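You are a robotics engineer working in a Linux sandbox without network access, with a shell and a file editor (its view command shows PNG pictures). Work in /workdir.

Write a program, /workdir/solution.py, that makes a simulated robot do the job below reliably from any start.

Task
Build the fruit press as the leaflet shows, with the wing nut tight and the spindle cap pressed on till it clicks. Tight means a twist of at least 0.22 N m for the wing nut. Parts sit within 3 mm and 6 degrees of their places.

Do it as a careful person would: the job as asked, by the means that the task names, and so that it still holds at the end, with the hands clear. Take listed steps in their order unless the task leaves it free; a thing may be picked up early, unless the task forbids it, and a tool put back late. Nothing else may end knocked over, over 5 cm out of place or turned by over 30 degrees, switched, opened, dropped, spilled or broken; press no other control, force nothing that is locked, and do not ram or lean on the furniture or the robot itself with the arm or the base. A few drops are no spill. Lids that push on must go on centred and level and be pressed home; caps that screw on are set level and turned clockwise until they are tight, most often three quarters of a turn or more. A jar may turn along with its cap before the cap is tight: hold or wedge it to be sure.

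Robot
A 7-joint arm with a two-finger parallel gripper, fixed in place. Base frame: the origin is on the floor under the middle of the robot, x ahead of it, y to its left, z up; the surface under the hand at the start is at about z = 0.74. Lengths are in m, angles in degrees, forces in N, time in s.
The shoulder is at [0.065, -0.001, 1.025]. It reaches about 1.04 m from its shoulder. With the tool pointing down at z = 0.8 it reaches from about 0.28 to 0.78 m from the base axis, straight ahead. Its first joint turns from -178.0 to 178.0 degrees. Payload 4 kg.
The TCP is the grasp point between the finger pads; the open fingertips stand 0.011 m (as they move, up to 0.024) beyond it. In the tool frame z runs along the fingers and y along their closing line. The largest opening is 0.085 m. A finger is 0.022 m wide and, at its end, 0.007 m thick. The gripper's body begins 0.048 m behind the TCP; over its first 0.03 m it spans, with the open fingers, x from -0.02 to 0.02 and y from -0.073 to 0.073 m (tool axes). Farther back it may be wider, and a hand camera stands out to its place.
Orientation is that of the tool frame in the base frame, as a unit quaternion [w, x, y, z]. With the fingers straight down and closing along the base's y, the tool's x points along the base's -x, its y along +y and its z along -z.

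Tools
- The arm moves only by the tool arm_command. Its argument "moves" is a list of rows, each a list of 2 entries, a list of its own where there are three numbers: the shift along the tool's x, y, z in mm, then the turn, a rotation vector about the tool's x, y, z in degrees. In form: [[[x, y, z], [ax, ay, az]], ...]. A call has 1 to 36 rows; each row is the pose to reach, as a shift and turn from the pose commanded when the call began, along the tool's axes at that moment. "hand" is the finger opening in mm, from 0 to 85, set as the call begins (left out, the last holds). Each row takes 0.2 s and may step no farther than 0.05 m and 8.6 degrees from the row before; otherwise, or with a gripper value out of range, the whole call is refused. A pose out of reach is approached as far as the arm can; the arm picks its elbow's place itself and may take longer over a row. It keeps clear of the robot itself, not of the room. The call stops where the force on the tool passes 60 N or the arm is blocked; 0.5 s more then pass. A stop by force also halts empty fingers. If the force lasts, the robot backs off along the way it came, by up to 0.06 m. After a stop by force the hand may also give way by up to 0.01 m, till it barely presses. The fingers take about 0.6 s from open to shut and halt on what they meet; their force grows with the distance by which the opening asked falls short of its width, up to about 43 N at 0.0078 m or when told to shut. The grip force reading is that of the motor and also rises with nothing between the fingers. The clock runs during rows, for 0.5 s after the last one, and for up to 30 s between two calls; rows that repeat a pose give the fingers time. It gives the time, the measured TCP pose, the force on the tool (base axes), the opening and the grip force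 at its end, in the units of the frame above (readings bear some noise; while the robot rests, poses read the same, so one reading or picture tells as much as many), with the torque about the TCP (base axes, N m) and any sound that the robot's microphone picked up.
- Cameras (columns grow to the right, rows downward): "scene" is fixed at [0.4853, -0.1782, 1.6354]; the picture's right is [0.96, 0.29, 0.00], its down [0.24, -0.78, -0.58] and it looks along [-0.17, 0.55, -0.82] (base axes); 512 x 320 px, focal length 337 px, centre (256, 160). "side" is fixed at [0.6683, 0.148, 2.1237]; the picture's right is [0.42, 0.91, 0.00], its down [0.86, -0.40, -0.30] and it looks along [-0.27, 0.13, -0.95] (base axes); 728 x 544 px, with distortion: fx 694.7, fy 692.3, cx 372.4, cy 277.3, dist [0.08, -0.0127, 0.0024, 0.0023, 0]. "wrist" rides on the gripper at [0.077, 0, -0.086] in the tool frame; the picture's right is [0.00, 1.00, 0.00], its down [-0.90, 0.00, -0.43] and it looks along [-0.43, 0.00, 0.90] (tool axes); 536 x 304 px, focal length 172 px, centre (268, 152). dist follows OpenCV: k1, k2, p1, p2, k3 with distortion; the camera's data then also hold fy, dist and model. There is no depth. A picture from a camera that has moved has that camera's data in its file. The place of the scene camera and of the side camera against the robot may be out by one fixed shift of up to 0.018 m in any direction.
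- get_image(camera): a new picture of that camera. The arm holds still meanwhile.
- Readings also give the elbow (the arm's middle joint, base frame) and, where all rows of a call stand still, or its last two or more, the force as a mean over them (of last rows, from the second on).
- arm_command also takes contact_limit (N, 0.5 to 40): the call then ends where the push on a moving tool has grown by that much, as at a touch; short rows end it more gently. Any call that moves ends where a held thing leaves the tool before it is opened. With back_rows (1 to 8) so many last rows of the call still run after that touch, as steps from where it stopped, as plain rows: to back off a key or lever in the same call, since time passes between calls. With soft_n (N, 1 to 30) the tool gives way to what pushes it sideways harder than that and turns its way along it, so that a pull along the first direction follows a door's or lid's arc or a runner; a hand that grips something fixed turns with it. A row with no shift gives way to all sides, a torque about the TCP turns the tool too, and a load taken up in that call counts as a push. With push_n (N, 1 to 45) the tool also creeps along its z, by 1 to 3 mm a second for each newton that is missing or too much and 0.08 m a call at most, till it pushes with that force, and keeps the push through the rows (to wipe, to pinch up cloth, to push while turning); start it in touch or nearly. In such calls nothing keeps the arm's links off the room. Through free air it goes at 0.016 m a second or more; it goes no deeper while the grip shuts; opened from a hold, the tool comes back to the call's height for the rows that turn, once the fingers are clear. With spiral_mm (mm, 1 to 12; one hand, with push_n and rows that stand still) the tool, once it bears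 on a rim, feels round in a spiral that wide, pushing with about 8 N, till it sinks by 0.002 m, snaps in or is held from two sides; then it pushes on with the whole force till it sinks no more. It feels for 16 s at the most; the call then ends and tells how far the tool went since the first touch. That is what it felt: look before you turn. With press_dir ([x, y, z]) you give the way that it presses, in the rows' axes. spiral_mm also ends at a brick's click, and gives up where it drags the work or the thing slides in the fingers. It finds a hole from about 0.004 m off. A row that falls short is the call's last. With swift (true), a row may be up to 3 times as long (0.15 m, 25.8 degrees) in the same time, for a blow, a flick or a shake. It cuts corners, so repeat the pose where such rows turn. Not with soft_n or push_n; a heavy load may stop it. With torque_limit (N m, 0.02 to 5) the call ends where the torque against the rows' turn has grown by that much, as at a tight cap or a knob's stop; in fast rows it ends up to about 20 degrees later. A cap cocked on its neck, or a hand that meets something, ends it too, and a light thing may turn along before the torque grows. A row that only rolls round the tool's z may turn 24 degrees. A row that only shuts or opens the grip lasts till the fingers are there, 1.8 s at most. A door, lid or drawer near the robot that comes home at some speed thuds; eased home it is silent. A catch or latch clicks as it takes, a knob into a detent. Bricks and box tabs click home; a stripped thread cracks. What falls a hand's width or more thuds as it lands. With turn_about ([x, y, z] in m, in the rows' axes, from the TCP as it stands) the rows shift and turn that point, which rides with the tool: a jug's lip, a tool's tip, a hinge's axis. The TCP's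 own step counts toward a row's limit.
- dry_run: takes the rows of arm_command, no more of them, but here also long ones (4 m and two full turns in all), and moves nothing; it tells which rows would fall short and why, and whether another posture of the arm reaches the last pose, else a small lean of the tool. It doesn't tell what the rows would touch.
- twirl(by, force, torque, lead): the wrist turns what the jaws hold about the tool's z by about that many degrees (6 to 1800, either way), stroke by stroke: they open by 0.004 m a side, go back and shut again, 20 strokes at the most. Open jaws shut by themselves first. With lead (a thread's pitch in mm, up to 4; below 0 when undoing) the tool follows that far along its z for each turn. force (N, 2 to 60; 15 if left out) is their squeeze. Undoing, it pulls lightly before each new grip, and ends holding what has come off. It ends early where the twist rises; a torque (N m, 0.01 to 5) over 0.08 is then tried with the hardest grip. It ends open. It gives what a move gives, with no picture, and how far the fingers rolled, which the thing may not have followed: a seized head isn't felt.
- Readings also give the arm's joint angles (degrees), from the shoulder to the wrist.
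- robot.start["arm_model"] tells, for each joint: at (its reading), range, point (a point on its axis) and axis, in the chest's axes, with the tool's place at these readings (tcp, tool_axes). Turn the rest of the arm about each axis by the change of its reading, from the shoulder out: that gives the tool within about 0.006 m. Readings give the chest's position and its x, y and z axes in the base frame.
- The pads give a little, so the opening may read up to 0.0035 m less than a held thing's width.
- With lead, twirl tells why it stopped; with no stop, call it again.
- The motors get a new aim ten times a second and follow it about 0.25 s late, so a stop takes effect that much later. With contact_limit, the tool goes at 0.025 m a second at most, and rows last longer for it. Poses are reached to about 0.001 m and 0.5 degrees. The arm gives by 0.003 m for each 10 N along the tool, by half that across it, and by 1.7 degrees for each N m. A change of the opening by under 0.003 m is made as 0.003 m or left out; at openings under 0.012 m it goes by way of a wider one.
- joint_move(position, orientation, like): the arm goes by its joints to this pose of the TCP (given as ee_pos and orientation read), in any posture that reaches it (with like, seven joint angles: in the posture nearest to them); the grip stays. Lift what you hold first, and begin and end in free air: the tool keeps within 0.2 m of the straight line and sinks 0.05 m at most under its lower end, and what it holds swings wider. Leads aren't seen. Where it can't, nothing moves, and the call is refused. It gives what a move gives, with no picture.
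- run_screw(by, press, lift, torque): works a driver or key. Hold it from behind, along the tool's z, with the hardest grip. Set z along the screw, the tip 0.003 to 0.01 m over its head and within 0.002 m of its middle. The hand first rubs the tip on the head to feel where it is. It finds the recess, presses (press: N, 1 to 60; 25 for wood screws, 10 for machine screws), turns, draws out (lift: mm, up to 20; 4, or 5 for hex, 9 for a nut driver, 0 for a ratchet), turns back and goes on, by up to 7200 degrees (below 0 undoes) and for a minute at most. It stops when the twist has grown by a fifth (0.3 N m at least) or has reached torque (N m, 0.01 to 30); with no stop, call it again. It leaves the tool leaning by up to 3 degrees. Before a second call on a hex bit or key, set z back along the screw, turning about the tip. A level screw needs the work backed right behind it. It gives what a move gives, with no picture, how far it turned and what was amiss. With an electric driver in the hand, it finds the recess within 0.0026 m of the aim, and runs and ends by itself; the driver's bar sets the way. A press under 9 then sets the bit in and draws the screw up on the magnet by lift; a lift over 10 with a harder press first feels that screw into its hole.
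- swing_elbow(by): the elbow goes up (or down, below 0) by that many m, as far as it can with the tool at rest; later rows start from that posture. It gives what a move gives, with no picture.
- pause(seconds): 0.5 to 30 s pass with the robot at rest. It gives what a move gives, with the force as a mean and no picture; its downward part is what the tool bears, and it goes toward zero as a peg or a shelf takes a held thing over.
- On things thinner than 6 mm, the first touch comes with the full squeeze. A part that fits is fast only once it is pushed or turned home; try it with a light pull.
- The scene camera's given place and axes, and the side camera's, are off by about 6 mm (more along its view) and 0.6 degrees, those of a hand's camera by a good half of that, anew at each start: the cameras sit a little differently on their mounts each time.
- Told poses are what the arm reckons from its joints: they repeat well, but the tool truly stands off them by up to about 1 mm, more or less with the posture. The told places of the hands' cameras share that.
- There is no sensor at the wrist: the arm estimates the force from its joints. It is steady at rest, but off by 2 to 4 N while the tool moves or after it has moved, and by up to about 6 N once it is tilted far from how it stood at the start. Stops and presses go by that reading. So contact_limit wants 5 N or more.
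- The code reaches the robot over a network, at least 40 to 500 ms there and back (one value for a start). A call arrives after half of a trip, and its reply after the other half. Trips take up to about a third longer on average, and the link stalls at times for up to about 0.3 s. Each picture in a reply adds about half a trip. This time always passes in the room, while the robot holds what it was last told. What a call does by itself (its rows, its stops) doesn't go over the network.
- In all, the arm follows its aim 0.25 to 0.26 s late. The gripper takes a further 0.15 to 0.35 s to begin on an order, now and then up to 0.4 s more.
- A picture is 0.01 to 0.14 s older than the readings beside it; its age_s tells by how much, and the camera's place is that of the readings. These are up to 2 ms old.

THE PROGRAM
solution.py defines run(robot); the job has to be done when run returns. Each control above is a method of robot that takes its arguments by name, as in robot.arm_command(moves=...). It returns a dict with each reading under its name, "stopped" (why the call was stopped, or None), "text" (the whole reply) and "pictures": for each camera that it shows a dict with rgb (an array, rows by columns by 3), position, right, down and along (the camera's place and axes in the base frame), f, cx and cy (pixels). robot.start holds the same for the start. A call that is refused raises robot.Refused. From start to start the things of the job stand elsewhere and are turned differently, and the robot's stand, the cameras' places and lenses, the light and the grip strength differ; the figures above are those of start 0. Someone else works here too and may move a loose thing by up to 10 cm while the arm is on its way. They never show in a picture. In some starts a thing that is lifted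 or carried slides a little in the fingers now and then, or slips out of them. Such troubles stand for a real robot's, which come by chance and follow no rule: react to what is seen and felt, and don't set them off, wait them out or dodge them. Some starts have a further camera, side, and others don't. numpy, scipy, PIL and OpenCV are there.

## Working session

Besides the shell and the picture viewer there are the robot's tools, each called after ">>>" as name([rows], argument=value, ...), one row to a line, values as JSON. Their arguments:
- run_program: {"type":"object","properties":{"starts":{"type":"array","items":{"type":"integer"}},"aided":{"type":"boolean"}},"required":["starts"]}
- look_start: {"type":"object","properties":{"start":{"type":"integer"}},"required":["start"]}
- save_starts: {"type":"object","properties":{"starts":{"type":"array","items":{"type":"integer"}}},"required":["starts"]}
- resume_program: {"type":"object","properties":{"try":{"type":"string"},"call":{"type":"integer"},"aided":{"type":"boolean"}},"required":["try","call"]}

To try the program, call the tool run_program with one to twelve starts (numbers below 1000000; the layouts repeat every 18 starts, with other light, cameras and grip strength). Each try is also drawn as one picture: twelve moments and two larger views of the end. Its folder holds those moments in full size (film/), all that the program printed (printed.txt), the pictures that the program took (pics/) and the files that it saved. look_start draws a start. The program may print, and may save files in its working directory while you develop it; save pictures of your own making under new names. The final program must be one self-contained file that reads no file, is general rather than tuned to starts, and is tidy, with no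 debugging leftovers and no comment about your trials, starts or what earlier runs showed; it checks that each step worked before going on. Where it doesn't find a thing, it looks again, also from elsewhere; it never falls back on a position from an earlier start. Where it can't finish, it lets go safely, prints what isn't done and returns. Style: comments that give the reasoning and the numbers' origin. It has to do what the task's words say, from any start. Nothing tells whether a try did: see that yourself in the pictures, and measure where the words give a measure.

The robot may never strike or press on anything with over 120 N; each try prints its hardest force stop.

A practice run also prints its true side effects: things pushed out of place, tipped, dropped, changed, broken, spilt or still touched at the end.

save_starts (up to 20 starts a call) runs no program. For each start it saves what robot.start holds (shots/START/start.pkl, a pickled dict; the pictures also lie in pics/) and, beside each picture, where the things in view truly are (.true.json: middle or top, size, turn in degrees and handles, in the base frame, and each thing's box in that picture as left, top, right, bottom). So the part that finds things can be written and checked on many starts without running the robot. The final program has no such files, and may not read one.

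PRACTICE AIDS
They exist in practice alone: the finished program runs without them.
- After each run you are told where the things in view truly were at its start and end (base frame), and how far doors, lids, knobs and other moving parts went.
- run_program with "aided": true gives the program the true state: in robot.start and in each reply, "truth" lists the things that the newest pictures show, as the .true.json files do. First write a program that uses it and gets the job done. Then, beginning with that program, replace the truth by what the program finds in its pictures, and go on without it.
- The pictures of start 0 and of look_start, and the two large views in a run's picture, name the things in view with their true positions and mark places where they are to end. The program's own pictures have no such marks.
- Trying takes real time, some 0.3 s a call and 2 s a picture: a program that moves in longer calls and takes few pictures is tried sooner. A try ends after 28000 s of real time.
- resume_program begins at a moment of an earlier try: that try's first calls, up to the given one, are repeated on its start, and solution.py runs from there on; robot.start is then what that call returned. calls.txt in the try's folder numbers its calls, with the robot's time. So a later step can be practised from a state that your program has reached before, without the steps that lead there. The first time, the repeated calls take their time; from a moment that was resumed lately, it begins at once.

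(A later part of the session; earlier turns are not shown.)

```bash
cd /workdir; cat src/p4* src/p5*
```

```text
# ------------------------------------------------------------------------------------------ arm

class Stuck(Exception):
    """The work cannot go on."""


class Missed(Stuck):
    """This attempt at a step went wrong; another may do."""


class Slipped(Missed):
    """The held thing has left the fingers."""


class Buried(Missed):
    """Parts of the press keep the hand from a part that has fallen into it, or sits askew in it."""


UPPER_ARM, FOREARM, WRIST_TO_TCP = 0.4208, 0.3143, 0.3095   # from robot.start["arm_model"]
STRETCH, BEND, ROLL = 0.727, 113, 160   # a little inside the limits: 0.735 m, 117 and 175 degrees


def hand_at(point, heading, pitch=0.0):
    """A pose with the fingers down.  The camera looks toward heading; with pitch the fingers tip
    that way too, and the camera comes lower."""
    return shift(*point) @ spin(Z, heading) @ spin(Y, 180 - pitch)


def heading_and_lean(T):
    lean = tipping(-Z, T[:3, 2])
    return bearing(-(spin(lean, -1) @ T)[:3, 0]), lean


def upward(T):
    """The steepest way up for the hand at T that has no part along the fingers' closing line."""
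    up = Z - T[2, 1] * T[:3, 1]
    return up / norm(up)


def backed(T, rise):
    return shift(*rise * upward(T)) @ T


def straight(A, B, step=0.04, turn=8.0):
    """Poses from A (left out) to B, evenly spaced."""
    roll = turn_between(A, B)
    n = max(1, int(np.ceil(max(apart(A, B) / step, norm(roll) / turn))))
    return [shift(*(B - A)[:3, 3] * k / n) @ A @ spin(roll, k / n) for k in range(1, n + 1)]


def thinned(start, path, step=0.045, turn=8.2):
    """As few of a path's closely spaced poses as the limits of a row (0.05 m, 8.6 degrees) allow."""
    rows = [start]
    for here, then in zip(path, path[1:] + [None]):
        if then is None or apart(rows[-1], then) > step or norm(turn_between(rows[-1], then)) > turn:
            rows += straight(rows[-1], here, step, turn)
    return rows[1:]


class Arm:
    """Sends poses to the robot, and knows what it can reach."""

    def __init__(self, robot):
        self.robot, self.mount, self.heard = robot, np.zeros(6), ""
        self.holding = 0.0   # the width of what is gripped
        model = robot.start["arm_model"]
        self.shoulder = np.add(robot.start["chest position"], model["point"][0][:2] + model["point"][1][2:])
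        self.read(robot.start)
        self.aim = self.pose

    def read(self, reply):
        self.pose = shift(*reply["ee_pos"])
        self.pose[:3, :3] = Rotation.from_quat(np.roll(reply["orientation"], -1)).as_matrix()
        self.gap, self.roll = reply["finger_gap"], reply["joint angles"][6]
        self.force, self.torque = np.array(reply["ft_force"]), np.array(reply["ft_torque"])
        self.heard += "".join(line for line in reply["text"].splitlines() if line.startswith("heard"))

    def posture(self, T):
        """With the elbow up: the distance from shoulder to wrist, and the last two joints' angles.
        The bend counts as below 0 where the hand points up from the forearm."""
        span = T[:3, 3] - WRIST_TO_TCP * T[:3, 2] - self.shoulder
        stretch = norm(span)
        along = span / stretch
        up = Z - along[2] * along
        cos = np.clip((stretch ** 2 + FOREARM ** 2 - UPPER_ARM ** 2) / (2 * stretch * FOREARM), -1, 1)
        sin, up = np.sqrt(1 - cos ** 2), up / norm(up)
        forearm, above = (cos * along - sin * up) @ T[:3, :3], (sin * along + cos * up) @ T[:3, 2]
        return stretch, np.degrees(np.arccos(forearm[2])) * (-1 if above > 0.1 else 1), bearing(forearm)

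    def in_reach(self, T, pivot=None):
        """T, with the fingers tipped outward about pivot as far as the arm needs to get there."""
        pivot = T[:3, 3] if pivot is None else pivot
        axis, lean, leaning = np.cross(toward(self.azimuth(T)), Z), 0.0, T
        while lean < 60:
            stretch, bend, _ = self.posture(leaning)
            lack = max((stretch - STRETCH) / 0.006, (bend - BEND) / 3)   # no more than the degrees needed
            if lack <= 0:
                break
            lean += lack + 0.1
            leaning = about(pivot, spin(axis, lean)) @ T
        return leaning

    def azimuth(self, T):
        return bearing(T[:3, 3] - self.shoulder)

    def across(self, A, B, bow=(0, 0, 0)):
        """Closely spaced poses from A, near which the hand is, to B, along an arc whose middle lies
        bow off the straight line.  The hand turns whichever way round keeps the last joint off its stops."""
        (begin, lean_a), (end, lean_b) = heading_and_lean(A), heading_and_lean(B)
        turn = self.posture(self.in_reach(B))[2] - self.roll + self.azimuth(B) - self.azimuth(A)
        turn += wrap(end - begin - turn)
        n = 1 + int(max((apart(A, B) + 2 * norm(bow)) / 0.014, (abs(turn) + norm(lean_b - lean_a)) / 4))
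        return [shift(*(A + (B - A) * s)[:3, 3] + 4 * s * (1 - s) * np.array(bow)) @ spin(lean_a + (lean_b - lean_a) * s)
                @ hand_at((0, 0, 0), begin + turn * s) for s in np.arange(n + 1) / n]

    def send(self, poses, opening=None, **limits):
        """Runs through the poses.  Tells whether something stopped the hand on the way."""
        if opening is not None:
            limits["hand"], self.holding = min(85.0, 1000 * opening), 0.0
        for k in range(0, len(poses), 36):
            rows = poses[k:k + 36]
            moves = [[(1000 * (inv(self.aim) @ P)[:3, 3]).tolist(), turn_between(self.aim, P).tolist()] for P in rows]
            try:
                reply = self.robot.arm_command(moves=moves, **limits)
            except self.robot.Refused as why:
                raise Missed(f"the robot refused a move ({why})") from why
            self.read(reply)
            # Rows count from the pose last commanded, which a stop sets to where the hand got.
            cut_short = reply["stopped"] or "out of reach" in reply["text"]
            self.aim = self.pose if cut_short else rows[-1]
            if "left the tool" in (reply["stopped"] or "") or self.gap < 0.5 * self.holding:
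                self.holding = 0.0
                raise Slipped("a part has slipped")
            if reply["stopped"]:
                return True
            if cut_short and poses[k + 36:]:
                return self.send(straight(self.aim, poses[k + 36]) + poses[k + 37:], **limits)
        return False

    def line(self, T, step=0.04, **limits):
        return self.send(straight(self.aim, T, step), **limits)

    def set_fingers(self, opening):
        self.send([self.aim], opening)

    def grip(self, width):
        """Shuts the fingers.  Tells whether they hold something about that wide."""
        self.set_fingers(0)
        self.holding = self.gap if abs(self.gap - width) < 0.003 + 0.05 * width else 0.0
        return bool(self.holding)

    def slide(self, offset, step=0.012, **limits):
        """Moves straight by the offset, leaning only as far as the reach asks."""
        start = self.aim
        return self.send([self.in_reach(shift(*np.multiply(offset, s)) @ start) for s in ticks(0, 1, step / norm(offset))[1:]], **limits)

    def rest(self):
        """In free air, later moves count from where the hand really is."""
        self.aim = self.pose

    def look(self):
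        reply = self.robot.get_image(camera="wrist")
        return View(reply["pictures"]["wrist"], self.pose, self.gap, self.mount)


# ---------------------------------------------------------------------------- what stands where

class Thing:
    """Something seen.  One that is in a rack, on the stand or in the hand moves with that."""

    def __init__(self, name, pose, on=None):
        self.name, self.shape = name, SHAPES[name]
        self.attempts, self.finds = 0, []   # how much it has been worked on, and where searches for it ended
        self.put(pose, on)

    def put(self, pose, on=None):
        self.on, self.local, self.lost = on, pose if on is None else inv(on.pose) @ pose, False

    @property
    def pose(self):
        return self.local if self.on is None else self.on.pose @ self.local

    @property
    def middle(self):
        return carry(self.pose, middle_of(self.name))

    def skin(self, step=0.004):
        return carry(self.pose, skin_of(self.name, step))


@functools.cache
def hand_points(gap_mm):
    """Points on the fingers' ends, and points on the rest of the hand."""
    solids = hand_shape(gap_mm / 1000)
    ends = [solids[k] for k in (0, 1, 6, 7)]
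    return (np.vstack([s.surface(0.003) for s in ends]),
            np.vstack([s.surface(0.016 if s.bound > 0.1 else 0.008) for s in solids if s not in ends]))


def hand_skin(*gaps):
    """The same, for several openings together."""
    return [np.vstack([hand_points(round(1000 * gap))[k] for gap in gaps]) for k in (0, 1)]


def clearance(points, solids, enough=0.02):
    """The least distance of the points from the bench and the solids, if less than enough."""
    low, high = points.min(0), points.max(0)
    least = min(enough, low[2] - BENCH)
    for solid in solids:
        margin = max(least, 0)
        if not solid.hollow and (solid.low < high + margin).all() and (solid.high > low - margin).all():
            near = points[((points > solid.low - margin) & (points < solid.high + margin)).all(1)]
            least = min(least, solid.distance(near).min(initial=least))
        if least < -0.003:
            break
    return least


class Relief:
    """A map of how high the hand has to stay, and of where a fall would do the most harm."""

    CELL, EDGE, CELLS = 0.004, -0.4, 420
    MARGIN = 0.018   # for the arm's lag in bends, and for a part that sinks in the fingers

    def __init__(self, things, ground):
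        # Flat parts may have been moved anywhere, so the whole bench counts as 25 mm high.
        heights = np.zeros((self.CELLS, self.CELLS), np.float32)
        for thing in things:
            skin = thing.skin(0.003)
            np.maximum.at(heights, self.index(skin), skin[:, 2] - BENCH)
        self.floor = BENCH + self.MARGIN + self.widened(heights.clip(0.025), self.MARGIN)
        beyond = np.ones_like(heights)
        if len(ground):
            cv2.fillConvexPoly(beyond, cv2.convexHull(np.column_stack(self.index(ground)[::-1]).astype(np.int32)), 0)
        self.taken = np.maximum(heights > 0, beyond)
        self.room = distance_transform_edt(self.taken == 0) * self.CELL
        self.harm = cv2.blur(self.taken + 2 * beyond + 2 * (heights > 0.04), (15, 15))

    def index(self, points):
        return tuple(np.rint((points[..., :2] - self.EDGE) / self.CELL).clip(0, self.CELLS - 1).astype(int).T)

    def widened(self, heights, margin):
        return cv2.dilate(heights, cv2.getStructuringElement(cv2.MORPH_ELLIPSE, (2 * round(margin / self.CELL) + 1,) * 2))

    def lack(self, points):
        """How far the points must rise to be clear; below 0, how far they may sink."""
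        return (self.floor[self.index(points)] - points[:, 2]).max()


class Bench:
    """Knows what stands where, keeps that up to date, and moves the hand round it."""

    FOUND = 0.49   # things score 0.55 or more; look-alikes, such as ruddy shadows, up to 0.47

    def __init__(self, arm):
        self.arm, self.things, self.stand, self.knocks = arm, [], None, 0
        self.ground = np.zeros((0, 3))   # points known to be over the bench

    def named(self, name):
        return [t for t in self.things if t.name == name]

    def riders(self, host):
        return [t for t in self.things if t.on is host]

    @property
    def held(self):
        return next(iter(self.riders(self.arm)), None)

    def standing(self, *but):
        return [t for t in self.things if t not in but and t.on not in but + (self.arm,) and not (t.lost and t.name in PARTS)]

    def lost_hosts(self):
        return [t for t in self.things if t.lost and t.name not in PARTS]

    def has_plate(self):
        return any(t.name == "plate" for t in self.riders(self.stand))

    def solids(self, *but):
        """The solids of all that stands about, but for these things and what is on them."""
        return [s for t in self.standing(*but) for s in placed(t.shape, t.pose) if not s.hollow]

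    def relief(self, *but):
        return Relief(self.standing(*but), self.ground)

    def with_riders(self, thing):
        """A thing's shape, and the shapes of what is on it without their colours."""
        riders = [s for t in self.riders(thing) for s in placed(t.shape, t.local)]
        for solid in riders:
            solid.colour = None
        return thing.shape + riders

    def sockets(self, but):
        """The pockets and slots in which no other stave stands: what they are in, and where."""
        every = [(rack, pocket) for rack in self.named("rack") for pocket in POCKETS] + [(self.stand, slot) for slot in SLOTS]
        return [(host, seat) for host, seat in every if all(t is but or apart(t.local, seat) > 0.008 for t in self.riders(host))]

    # Moving

    def route(self, goal, bow, points, relief):
        """Poses from over the hand to over goal that clear everything.  An empty hand stays up.
        A part goes as low as it can, so that it would not fall far.  It does not climb beside
        the stand, though, where it would be hard to pick up."""
        way = self.arm.across(self.arm.aim, goal, bow)
        ends, k = (way[0][2, 3], goal[2, 3]), np.arange(len(way))
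        heights = np.full(len(way), max(ends))
        least = heights * (not self.held or bool(self.lost_hosts()))
        least[[0, -1]] = np.maximum(least[0], ends)
        slopes = 0.03 * (abs(k[:, None] - k) - 1).clip(0)
        beside = [bool(self.held) and norm((P - self.stand.pose)[:2, 3]) < 0.15 for P in way]
        for _ in range(3):   # height and lean depend on each other
            poses = [self.arm.in_reach(raised(P, height - P[2, 3])) for P, height in zip(way, heights)]
            needs = np.maximum(heights + [relief.lack(carry(P, points)) for P in poses], least)
            needs[beside] = needs[beside].max(initial=0)
            heights = (needs - slopes).max(1)
        return [self.arm.in_reach(raised(P, height - P[2, 3])) for P, height in zip(way, heights)]

    def move(self, goal, opening=None):
        """Straight up, across, and straight down to goal.  A part goes round things, not over them."""
        arm, part, relief = self.arm, self.held, self.relief()
        points = np.vstack(hand_skin(arm.gap, opening or arm.gap) + ([carry(part.local, skin_of(part.name, 0.005))] if part else []))

        def risk(way):
            places = np.array([carry(P @ part.local, middle_of(part.name)) for P in way])
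            lengths = norm(np.diff(places, axis=0), axis=1) + 0.003
            return lengths @ (1 + (places[:, 2] - BENCH) / 0.1 + 2 * relief.harm[relief.index(places)])[1:]

        bows = [(0, 0, 0)] + [reach * toward(a) for reach in (0.05, 0.1) for a in range(0, 360, 45) if part]
        ways = [self.route(goal, bow, points, relief) for bow in bows]
        way, rows = min(ways, key=risk) if part else ways[0], [arm.aim]
        legs = [[raised(arm.aim, z) for z in ticks(0, way[0][2, 3] - arm.aim[2, 3], 0.01)],
                [P for A, B in zip(way, way[1:]) for P in straight(A, B, 0.012)],
                [raised(goal, z) for z in ticks(way[-1][2, 3] - goal[2, 3], 0, 0.01)]]
        for leg in legs:
            leg = [arm.in_reach(P) for P in leg]
            if apart(rows[-1], leg[-1]) > 0.001 or norm(turn_between(rows[-1], leg[-1])) > 0.1:
                rows += thinned(rows[-1], leg) + leg[-1:]   # the repeat keeps the arm from cutting the corner
            if opening and opening > arm.gap + 0.01 and len(rows) > 1 and relief.lack(carry(arm.aim, points)) > 0.01:
                self.go(rows[1:])   # the fingers open only once they are out from between things
                rows = [arm.aim]
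        self.go(rows[1:] or rows, opening)

    def go(self, rows, opening=None):
        if self.arm.send(rows, opening):
            self.knocks += 1
            raise (Missed if self.knocks < 3 else Stuck)("the arm ran into something")

    def look_from(self, eye, heading):
        """A picture of the bench below the point eye."""
        T = hand_at((0, 0, 0), heading, -8)
        self.move(shift(*(eye - carry(T, CAMERA))) @ T, None if self.held else 0.085)
        return self.arm.look()

    def look_round(self, point, rise, back, floor):
        """Pictures of a point from four sides: from rise above it and back from it, or as much
        higher as keeps the hand off things and over the height floor."""
        arm, relief, points, views = self.arm, self.relief(), np.vstack(hand_skin(0.085)), []
        for roll in sorted((135, 45, -45, -135), reverse=arm.roll > 0):
            heading = roll - 180 + arm.azimuth(shift(*point))
            T = hand_at(point + rise * Z - back * toward(heading), heading)
            while relief.lack(hand := carry(arm.in_reach(T), points)) > 0 or hand[:, 2].min() < floor:
                T = raised(T, 0.01)
            self.move(T, 0.085)
            views.append(arm.look())
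        return views

    # Finding everything at the start

    def sweep(self, radius=0.6):
        """Pictures of all the bench within reach.  They are widest across the camera's heading."""
        azimuths = [5, 27, 49, 71, 93][::1 if bearing(self.arm.pose[:3, 3]) < 49 else -1]
        return [self.look_from(radius * toward(a) + 1.11 * Z, a - 90) for a in azimuths]

    def places(self, step, but=None):
        """Places within reach that nothing known covers."""
        places = grid(ticks(-0.3, 1.0, step), ticks(-0.3, 1.0, step), [BENCH])
        places = places[(abs(norm(places[:, :2], axis=1) - 0.65) < 0.35) & (abs(bearing(places.T) - 50) < 65)]
        return places[~hidden(places + 0.001 * Z, 100 * Z, self.solids(*[but] * bool(but)))]

    def likeliest(self, thing, views):
        """The best pose for a thing that stands upright on the bench, and its score."""
        shape, around = self.with_riders(thing), self.solids(thing)
        poses = spot(views, shape, self.places(0.004, thing), around, [0] if thing.name == "stand" else None)
        if thing.name == "rack":   # its colour hardly tells where along its length it is
            slides = ticks(-0.07, 0.07, 0.002), ticks(-0.006, 0.006, 0.002), 0, 0, 0, ticks(-3, 3, 1)
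            poses += [align(views, shape, T, variants(T, T, *slides), around) for T in poses[:3]]
        return max((settle(views, shape, T, around) for T in poses), key=lambda f: f[1], default=(None, 0))

    def search(self, thing, views):
        """The pose of such a thing.  If the views don't show it clearly, more are taken, nearer
        and farther out.  In the end less will do, as it is looked at again before it is touched."""
        for radius, least in ((None, self.FOUND), (0.5, self.FOUND), (0.7, 0.35)):
            if radius:
                views += self.sweep(radius)
            T, score = self.likeliest(thing, views)
            if score > least:
                return find_spout(views, T, 3, self.solids(thing)) if thing.name == "stand" else T
        raise Stuck(f"the {thing.name} is nowhere to be seen")

    def add(self, name, views):
        thing = Thing(name, UPRIGHT)
        self.things += [thing] + [Thing("stave", pocket, on=thing) for pocket in POCKETS if name == "rack"]
        thing.put(self.search(thing, views))
        return thing

    def survey(self):
        """Finds everything, and how the camera sits on its mount."""
        for _ in range(3):
            self.things, views = [], self.sweep()
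            self.stand = self.add("stand", views)
            views += self.look_round(carry(self.stand.pose, SPINDLE_TOP * Z), 0.035, 0, BENCH)
            near = [v for v in views if norm((v.eye - self.stand.pose[:3, 3])[:2]) < 0.35]
            mount, T, share = calibrate(near, self.stand.pose)
            if share > 0.75:   # 0.95 is usual
                break
        else:
            raise Stuck("the pictures of the stand don't agree")
        self.arm.mount = mount
        for view in views:
            view.remount(mount)
        self.stand.put(find_spout(views, T, 30))
        facing, places = bearing(T[:3, 3]), self.places(0.012)   # the leaflet stands behind the stand and faces the robot
        places = places[norm(places - T[:3, 3] - 0.3 * toward(facing), axis=1) < 0.22]
        self.things.append(Thing("leaflet", find_leaflet(views, places, facing + ticks(-30, 30, 3))))
        # Big things first: they hide the small ones, and rule out look-alikes.
        for name in ("hoop", "rack", "rack", "disc", "plate", "block", "nut", "cap", "collar"):
            self.add(name, views)
        self.ground = np.vstack([t.skin(0.02) for t in self.things])

    # Keeping up

    def fit_seated(self, name, views, T, around):
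        """Fits a part that is about at its seat T, allowing for the play that it has there."""
        shape = SHAPES[name]
        if name != "stave":
            # A block or nut may be turned any way, and its edges alone are easily taken for others.
            turned, fits = not is_round(shape, UPRIGHT), []
            for P in (T @ spin(Z, a) for a in (range(-80, 100, 20) if turned else [0])):
                tries = variants(P, P, 0, 0, ticks(0, 0.015, 0.003), 0, 0, ticks(-10, 10, 2) if turned else 0)
                fits.append(refit(views, shape, P, tries, (0.001, 0.001, 0.001, 0.5, 0.5, 3), around, P))
            return max(fits, key=lambda f: f[1] + likeness(views, shape, f[0], around))
        foot = T @ shift(z=0.007)
        tries = variants(T, foot, 0, 0, 0, ticks(-6, 6, 1), ticks(-10, 10, 1), 0)
        return refit(views, shape, T, tries, (0.0005, 0.0005, 0, 1, 1, 0.5), around, foot)

    def follow(self, thing, views):
        """Refits a thing that should be about where it was.  Tells whether it is."""
        T, shape, around = thing.pose, self.with_riders(thing), self.solids(thing)
        if self.held:
            around += placed(self.held.shape, self.held.pose)
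        if thing.on:
            # Among its neighbours a part may be told by its edges or by its colour, seldom by both.
            # An empty seat matches at most 0.63 of the edges, and has a likeness under 0.05.
            T, share = self.fit_seated(thing.name, views, T, around)
            score = max(share - 0.25, likeness(views, shape, T, around) + 0.28)
            if tilt_of(T) < 1.5:   # then its weight stands it upright
                T = about(T[:3, 3], spin(tipping(T[:3, 2], Z))) @ T
        elif thing.name in ("stand", "rack"):
            T, score = refit(views, shape, T, nearby(T, 0.008, 4), (0.0015, 0.0015, 0, 0, 0, 1), around)
            score += 0.1   # many of their edges lie in the dark between staves
        else:
            T, score = settle(views, shape, T, around, 0.004)
            score += 0.2 * bool(thing.finds)   # one that has fallen may lie in shadow or among others
        if score > 0.45:
            thing.put(T, thing.on)
        return score > 0.45

    def guesses(self, part, views, near, reach, hunches=()):
        """Where a part may be, best first: a score, the pose, and what it sits in or on."""
        known, found = self.solids(part), []
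        evidence = Evidence(views, part.name, known, near, reach)
        for score, T in evidence.poses(hunches):
            on_spindle = norm((T - self.stand.pose)[:2, 3]) < 0.004 and abs(T[2, 2]) > 0.98
            # Where an earlier search ended, the part could not be taken, so it may not be there at all.
            doubt = 0.1 * sum(norm(carry(T, middle_of(part.name)) - middle) < 0.004 for middle in part.finds)
            found.append((score - doubt, T, self.stand if on_spindle else None))
        for host, seat in self.sockets(part) if part.name == "stave" else [(self.stand, shift(z=PARTS[part.name].low))]:
            if norm((carry(host.pose, seat[:3, 3]) - near)[:2]) < reach:
                T, share = self.fit_seated(part.name, views, host.pose @ seat, known)
                found.append((evidence.judge(T, share, seated=True), T, host))
        # No grip will try out a part that seems to be in its seat, so that has to be clear.
        return sorted((guess for guess in found if guess[2] is None or guess[0] > self.FOUND), key=first, reverse=True)

    def find_host(self, host):
        """Finds the stand or a rack that has been moved with all that is on it."""
        T = self.search(host, self.sweep())
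        reversed_rack = host.name == "rack" and T[:3, 0] @ host.pose[:3, 0] < 0   # it looks the same both ways
        host.put(T @ spin(Z, 180 * reversed_rack))

    def sightings(self, part, near):
        """Looks for a part round a point, and then closely at the two likeliest places."""
        near, tried = np.r_[near[:2], BENCH], []
        views = self.look_round(near, 0.24, 0.06, BENCH + SPINDLE_TOP + 0.03)
        for thing in self.standing():   # the fall may have shoved other things
            movable = thing.name == "block" or thing.name != "leaflet" and thing.on is not self.stand
            if movable and norm((thing.middle - near)[:2]) < 0.2:
                self.follow(thing, views)
        for score, T, _ in self.guesses(part, views, near, 0.24):
            middle, top = carry(T, middle_of(part.name)), carry(T, skin_of(part.name))[:, 2].max()
            if score > 0.2 and len(tried) < 2 and all(norm(middle - other) > 0.05 for other in tried):
                tried.append(middle)
                yield from self.guesses(part, self.look_round(middle, 0.11, 0.03, top + 0.04), middle, 0.09, [T])[:1]

    def find_part(self, part):
        """Finds a part that has fallen or been moved: first round where it was, then everywhere.
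        If nothing is clearly it, the likeliest sighting is taken, and the grip will tell."""
        areas, best = [part.middle, self.stand.middle] + [0.6 * toward(a) for a in (20, 45, 70, 90, 0)], (0.3, None, None)
        for sighting in (s for near in areas for s in self.sightings(part, near)):
            best = max(best, sighting, key=first)
            if best[0] > self.FOUND:
                break
        _, T, host = best
        if T is None:   # with the plate in, little of the basket's inside shows
            raise (Buried if self.has_plate() else Stuck)(f"the {part.name} is nowhere to be seen")
        part.put(max((T @ flip for flip in PARTS[part.name].flips), key=lambda P: P[2, 2]), host)
        part.finds.append(part.middle)
```

```bash
cd /workdir; cat src/p6*
```

```text
# ------------------------------------------------------------------------------- choosing grips

class Hold(NamedTuple):
    """A way to grip a part."""
    tool: np.ndarray   # the hand's pose in the part's frame
    width: float
    opening: float
    cost: float


def hold_at(width, tip, pitch, heading=0, wider=0.024, cost=0.0):
    """The grip in which the middle of the fingertips' end comes to lie at tip."""
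    return Hold(hand_at(tip, heading, pitch) @ shift(z=-fingertip(width)), width, width + wider, cost)


def axial_holds(width, low, pitches, cost=0.0):
    """Grips across a part's axis, with the pads' lowest corner at the height low."""
    return [hold_at(width, (0.014 * sin, 0, low + 0.011 * abs(sin)), p, cost=cost * abs(p))
            for p, sin in zip(pitches, np.sin(np.radians(pitches)))]


def stave_holds():
    """The staves stand under 6 mm apart on the inside, so the pads keep to their outer 7 mm.
    The steep pitches, with the hand outside the basket, suit a stave that lies on the bench."""
    return [hold_at(0.022, (0.011 * np.cos(np.radians(p)) - 0.002 + max(0, 0.0002 * p), 0, 0.081), p * side, 90 - 90 * side, 0.014, 0.06 * abs(p))
            for side in (1, -1) for p in (-65, -55, -45, -24, -18, -14, -10, -5, 0, 5, 10, 14, 18, 24)]


def hoop_holds():
    """The hoop is wider than the hand opens, so it is taken by its wall."""
    pitches = (-28, -20, -10, 0, 10, 20, 28)
    return [hold_at(0.016, (0.008 * sin, y, 0.004 + 0.011 * abs(sin)), p, wider=0.02, cost=0.01 * abs(p))
            for y in (-0.0605, 0.0605) for p, sin in zip(pitches, np.sin(np.radians(pitches)))]


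def pinches(width, *points, heading=0):
    """Grips from all round a closing line through each point.  Where there is no room for the
    middle of the pads, their end or a corner has to do."""
    pads = (0, 0.009, 0), (0, 0.004, 1), (0.007, 0.004, 1.5), (-0.007, 0.004, 1.5), (0.008, 0.0025, 2.5), (-0.008, 0.0025, 2.5)
    return [Hold(hand_at(point, heading, pitch) @ shift(side, 0, depth - fingertip(width)), width, min(width + 0.012, 0.085), cost)
            for point in points for pitch in range(-180, 180, 10) for side, depth, cost in pads]


def on_axis(*heights):
    return [height * Z for height in heights]


def either_end(name):
    return UPRIGHT, about(middle_of(name), UPSIDE_DOWN)


ANY_WAY, BOTH_WAYS = np.arange(0, 360, 15), (0, 180)


class Part(NamedTuple):
    low: float                     # the height of its underside in the press
    holds: list                    # grips that suit its place there
    pinches: list                  # grips to stand it up again after a fall
    turns: tuple = ANY_WAY         # turns about its axis that leave it looking the same
    flips: tuple = (UPRIGHT,)      # the same for turning it over
    seated: tuple = ANY_WAY        # the turns that it may have in the press
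    entry: float = SPINDLE_TOP     # the height at which it meets what it goes into or over
    driven: float = 0.0            # the last stretch, which it has to be screwed or pressed down
    release: float = 0.012         # how much the fingers open to let go in the press


# In the leaflet's order.  The spindle stands far out of the disc and plate, so the hand takes
# them aslant, beside it.
PARTS = {
    "disc": Part(0.042, axial_holds(0.024, 0.006, (38, 45), 0.1), pinches(0.024, *on_axis(0.015))),
    "stave": Part(SLOT_FLOOR, stave_holds(),
                  pinches(0.022, *on_axis(0.085, 0.068, 0.048)) + pinches(0.010, *on_axis(0.085, 0.068, 0.048), heading=90),
                  BOTH_WAYS, either_end("stave"), (0,), SLOT_MOUTH, release=0.002),
    "hoop": Part(0.124, hoop_holds(), pinches(0.016, (0, 0.0605, 0.012), (0, -0.0605, 0.012)), entry=BASKET_TOP, release=0.008),
    "plate": Part(0.066, axial_holds(0.024, 0.062, (30, 38, 45), 0.05), pinches(0.024, *on_axis(0.072, 0.05))),
    "block": Part(0.151, axial_holds(0.032, 0.003, (-20, -10, -5, 0, 5, 10, 20), 0.03),
                  pinches(0.032, (0, 0, 0.01), (0.028, 0, 0.01), (-0.028, 0, 0.01)) + pinches(0.080, (0, 0, 0.01), heading=90),
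                  BOTH_WAYS, either_end("block"), BOTH_WAYS),
    "collar": Part(0.171, axial_holds(0.032, 0.002, (-10, 0, 10, 20), 0.05), pinches(0.032, *on_axis(0.005)), flips=either_end("collar")),
    "nut": Part(0.181, axial_holds(0.024, 0.0025, (0,)),
                pinches(0.024, *on_axis(0.008)) + pinches(0.058, *on_axis(0.018), heading=90) + pinches(0.007, (0.022, 0, 0.017), (-0.022, 0, 0.017)),
                BOTH_WAYS, driven=0.010),
    "cap": Part(0.205, axial_holds(0.021, 0.0025, (-10, 0, 10, 20), 0.05), pinches(0.021, *on_axis(0.008)), driven=0.0015),
}


class Place(NamedTuple):
    """Where a part is to be put."""
    host: Thing                  # the stand or a rack; None for the bare bench
    seat: np.ndarray             # the part's pose in the host's frame
    guided: float = 0.0          # how far it goes into or over the host
    release: float = 0.012
    cost: float = 0.0
    tipped: np.ndarray = UPRIGHT   # how it stands on an edge, against its seat, when it is let go

    @property
    def pose(self):
        return self.seat if self.host is None else self.host.pose @ self.seat


class Plan(NamedTuple):
    cost: float
    hold: Hold = None
    same: np.ndarray = None   # which of its like-looking poses the part is taken to be in
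    place: Place = None
    taking: float = np.inf    # the grip's share of the cost


AWKWARD, HOPELESS = 10, 40   # costs: 0 is comfortable; at 10 the hand brushes something or the arm falls short


def strain(arm, T, guided, rise):
    """The cost of the arm's posture, for coming down to T from rise above it.  Over the last
    stretch, guided long, the part cannot lean."""
    def lean(P):
        return norm(turn_between(P, arm.in_reach(P)))

    slant, heel = 180 - tilt_of(T), abs(np.degrees(np.arcsin(T[2, 1].clip(-1, 1))))
    if slant > 80 or heel > 50:
        return HOPELESS
    _, bend, roll = arm.posture(T)
    cost = 0.08 * max(0, slant - 45) + 0.05 * heel + 0.5 * max(0, abs(roll) - ROLL + 10)
    cost += 0.3 * max(0, 25 - bend) + max(0, 12 - bend)   # a straight wrist swings wildly
    cost += 40 * max(0, 0.28 - norm((T[:3, 3] - WRIST_TO_TCP * T[:3, 2] - arm.shoulder)[:2]))   # so does one near the base
    return cost if cost > HOPELESS else cost + 4 * lean(T) + 1.5 * lean(raised(T, guided)) + 0.02 * lean(raised(T, rise))


def crowding(arm, T, gaps, solids, rise, own=()):
    """The cost of the lack of room for the hand on that way, with the fingers at either of the
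    gaps.  At the last gap they must also pass the solids own."""
    if carry(T, np.vstack(hand_skin(gaps[0])))[:, 2].min() < BENCH - 0.001:
        return HOPELESS
    path = [arm.in_reach(backed(T, z)) for z in ticks(0, rise, 0.02)]
    ends, rest = (np.vstack([carry(P, points) for P in path]) for points in hand_skin(*gaps))
    cost = (np.interp(clearance(ends, solids, 0.008), (-0.003, -0.001, 0, 0.008), (40, 10, 1.5, 0))
            + np.interp(clearance(rest, solids), (-0.003, 0.002, 0.005, 0.02), (60, 10, 2, 0)))
    if own and cost < HOPELESS:
        passing = np.vstack([carry(P, points) for P in path for points in hand_skin(gaps[-1])])
        cost += HOPELESS * ramp(-clearance(passing, own, 0.001), 0, 0.002)
    return cost


class Planner:
    """Chooses how to take a part so that the same grip also suits where it goes."""

    def __init__(self, bench):
        self.bench, self.arm = bench, bench.arm
        self.failed = []   # poses of the hand in which a grip went wrong

    def takings(self, part, hold, solids):
        """The ways to take a part with that hold."""
        kind, own = PARTS[part.name], placed(part.shape, part.pose)
        if part.on is self.bench.stand:   # there is little room in the press
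            hold = hold._replace(opening=hold.width + kind.release + 0.002)
        for same in (flip @ spin(Z, a) for flip in kind.flips for a in kind.turns):
            T = part.pose @ same @ hold.tool
            cost = hold.cost + strain(self.arm, T, 0.016 if part.on else 0.002, 0.06)
            if cost < HOPELESS:
                cost += crowding(self.arm, T, (hold.width, hold.opening), solids, 0.06, own)
                cost += 4 * sum(apart(T, P) < 0.012 and norm(turn_between(T, P)) < 14 for P in self.failed)
            yield Plan(cost, hold, same)

    def placing(self, hold, place, solids, limit=HOPELESS):
        """The cost of putting a part there with that hold; exact only if it is under limit."""
        T, rise = place.pose @ place.tipped @ hold.tool, max(0.04, place.guided + 0.02)
        cost = place.cost + strain(self.arm, T, place.guided, rise)
        return cost if cost >= limit else cost + crowding(self.arm, T, (hold.width + place.release,), solids, rise)

    def cheapest(self, part, holds, places):
        """The best plan to bring a part to one of the places."""
        best, solids, known = Plan(HOPELESS), self.bench.solids(part), {}
        for cost, hold, same, *_ in sorted((plan for hold in holds for plan in self.takings(part, hold, solids)), key=first):
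            if cost >= best.cost:
                break
            begin = self.arm.posture(part.pose @ same @ hold.tool)[2]
            for place in (p for p in places if cost + p.cost < best.cost):
                key = id(hold), id(place)
                if key not in known:
                    known[key] = self.placing(hold, place, solids, best.cost - cost), self.arm.posture(place.pose @ hold.tool)[2]
                more, end = known[key]
                # Of equally good ways, take the one with the least rolling of the wrist.
                rolling = abs(begin - end) / 400 + abs(begin - self.arm.roll) / 1000
                best = min(best, Plan(cost + more + rolling, hold, same, place, cost), key=first)
        return best

    def seats(self, name, seat):
        kind = PARTS[name]
        return [Place(self.bench.stand, raised(seat, kind.driven) @ spin(Z, a), kind.entry - kind.low - kind.driven, kind.release)
                for a in kind.seated]

    def rests(self, part):
        """Places to put a part down: a stave in a free pocket, and any part on the open bench."""
        name, relief, places = part.name, self.bench.relief(part), []
        for host, seat in self.bench.sockets(part) if name == "stave" else ():
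            top = carry(host.pose @ seat, STAVE * Z)
            if host.name == "rack":   # far pockets are hard to take from again
                cost = 3 * norm(top - part.middle) + 40 * max(0, norm(top[:2]) - 0.65)
                places += [Place(host, seat @ spin(Z, a), RACK_TOP - RACK_FLOOR, cost=cost) for a in BOTH_WAYS]
        skin = skin_of(name)
        spots = np.array([radius * toward(a) + BENCH * Z for radius in ticks(0.42, 0.62, 0.02) for a in range(0, 100, 3)])
        room = relief.room[relief.index(spots)] - norm((skin - middle_of(name))[:, :2], axis=1).max()
        costs = np.interp(room, (0.005, 0.02, 0.08), (HOPELESS, 3, 0)) + 3 * norm(spots - part.middle, axis=1)
        lies = [lie @ spin(Z, a) for lie in LIES[name] for a in PARTS[name].turns if a == 0 or a % 90 == 0 and abs(lie[2, 2]) < 0.5]
        # An upright part may be let go a little tipped, as it then falls onto its foot.
        turns = [spin(axis, a) for axis in (X, Y) for a in (20, -20)]
        tips = [about(skin[carry(turn, skin)[:, 2].argmin()], turn) for turn in turns]
        for _ in range(3):
            spot, cost = spots[costs.argmin()], costs.min()
            costs[norm(spots - spot, axis=1) < 0.07] = HOPELESS
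            for lie in lies:
                for a in range(0, 360, 30):
                    # Each quarter turn takes one more grip, which is easiest with the hand leaning sideways.
                    outward = abs((spin(Z, a) @ lie)[0])
                    more = tilt_of(lie) / 7.5 + 4 * outward[1 if lie[2, 2] < -0.5 else 2]
                    seat = shift(*spot) @ spin(Z, bearing(spot) + a) @ lie
                    places.append(Place(None, seat, cost=cost + more))
                    places += [Place(None, seat, cost=cost + 4, tipped=tip) for tip in tips if tilt_of(lie) < 1]
        return sorted(places, key=lambda place: place.cost)

    def choose(self, part, seat):
        """A plan that brings a part to its seat or, if no grip will do that, to where one does.
        With no seat, it is only put down somewhere."""
        kind, solids = PARTS[part.name], self.bench.solids(part)
        if seat is None:
            return self.cheapest(part, kind.holds + ([] if part.on else kind.pinches), self.rests(part))
        seats = self.seats(part.name, seat)
        plan = self.cheapest(part, kind.holds, seats)
        if plan.cost > AWKWARD:
            least = min(self.placing(hold, place, solids) for hold in kind.holds for place in seats)
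            if plan.cost > least + AWKWARD:
                detour = self.cheapest(part, kind.pinches + kind.holds, self.rests(part))
                if detour.cost + least + 4 < plan.cost or not plan.hold:
                    return detour
        return plan

    def aside(self, part):
        """Where to put the part that is in the hand."""
        hold, solids = Hold(inv(part.local), self.arm.gap, self.arm.gap, 0), self.bench.solids()
        return min(self.rests(part), key=lambda place: self.placing(hold, place, solids))

    def passes(self, part, shifts):
        """Whether a part can be shifted like that without coming against anything."""
        skin, solids = part.skin(0.005), self.bench.solids(part)
        return clearance(np.vstack([skin + s for s in shifts]), solids, 0.001) > min(0, clearance(skin, solids)) - 0.001

    def way_out(self, part):
        """The level shift that brings a fallen part out from under things, so that it can rise."""
        for offset in (reach * toward(a) for reach in ticks(0, 0.12, 0.02) for a in range(0, 360, 30)):
            if self.passes(part, [s * offset + 0.003 * Z for s in ticks(0, 1, 0.125)] + [offset + z * Z for z in ticks(0.003, 0.06, 0.006)]):
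                return 1.2 * offset
        return np.zeros(3)

    def dragging(self, part):
        """How to draw a part out into the open with the shut fingertips on its top: the cost, the
        hand's pose at the touch, and the level shift."""
        skin, solids, relief = part.skin(0.002), self.bench.solids(part), self.bench.relief(part)
        offsets = [0.07 * toward(a) for a in range(0, 360, 15) if self.passes(part, np.outer(ticks(0, 0.07, 0.007), toward(a)))]
        if not offsets or skin[:, 2].min() > BENCH + 0.005:
            return HOPELESS, None, None
        offset = max(offsets, key=lambda o: relief.room[relief.index(part.middle + o)])
        top = skin[skin[:, 2] > skin[:, 2].max() - 0.003]
        ways = []
        for cost, aim in enumerate([part.middle, top[(top @ offset).argmax()]]):
            point = top[norm(top - aim, axis=1).argmin()]
            for heading, pitch in grid(range(0, 360, 20), (0, 15, -15, 30, -30, 45, -45)):
                T = hand_at(point, heading, pitch) @ shift(-0.009 * np.sign(pitch), 0, -fingertip(0))   # a tipped finger touches with its corner
                costs = [strain(self.arm, P, 0, 0.04) + crowding(self.arm, P, (0,), solids, 0.04) for P in (T, shift(*offset) @ T)]
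                ways.append((cost + max(costs) + 0.02 * abs(pitch), T, offset))
        return min(ways, key=first)

    def share_out(self, staves):
        """A stave for each slot.  Far staves need a leaning hand, which not all slots allow."""
        holds, solids = PARTS["stave"].holds, self.bench.solids()
        places = [self.seats("stave", slot)[0] for slot in SLOTS]
        takes = np.array([[min(plan.cost for plan in self.takings(stave, hold, others)) for hold in holds]
                          for stave in staves for others in [self.bench.solids(stave)]])
        puts = np.array([[self.placing(hold, place, solids) for hold in holds] for place in places])
        ways = np.array([[apart(place.pose, stave.pose) for stave in staves] for place in places])
        return [staves[k] for k in linear_sum_assignment((puts[:, None] + takes).min(2) + 3 * ways)[1]]
```

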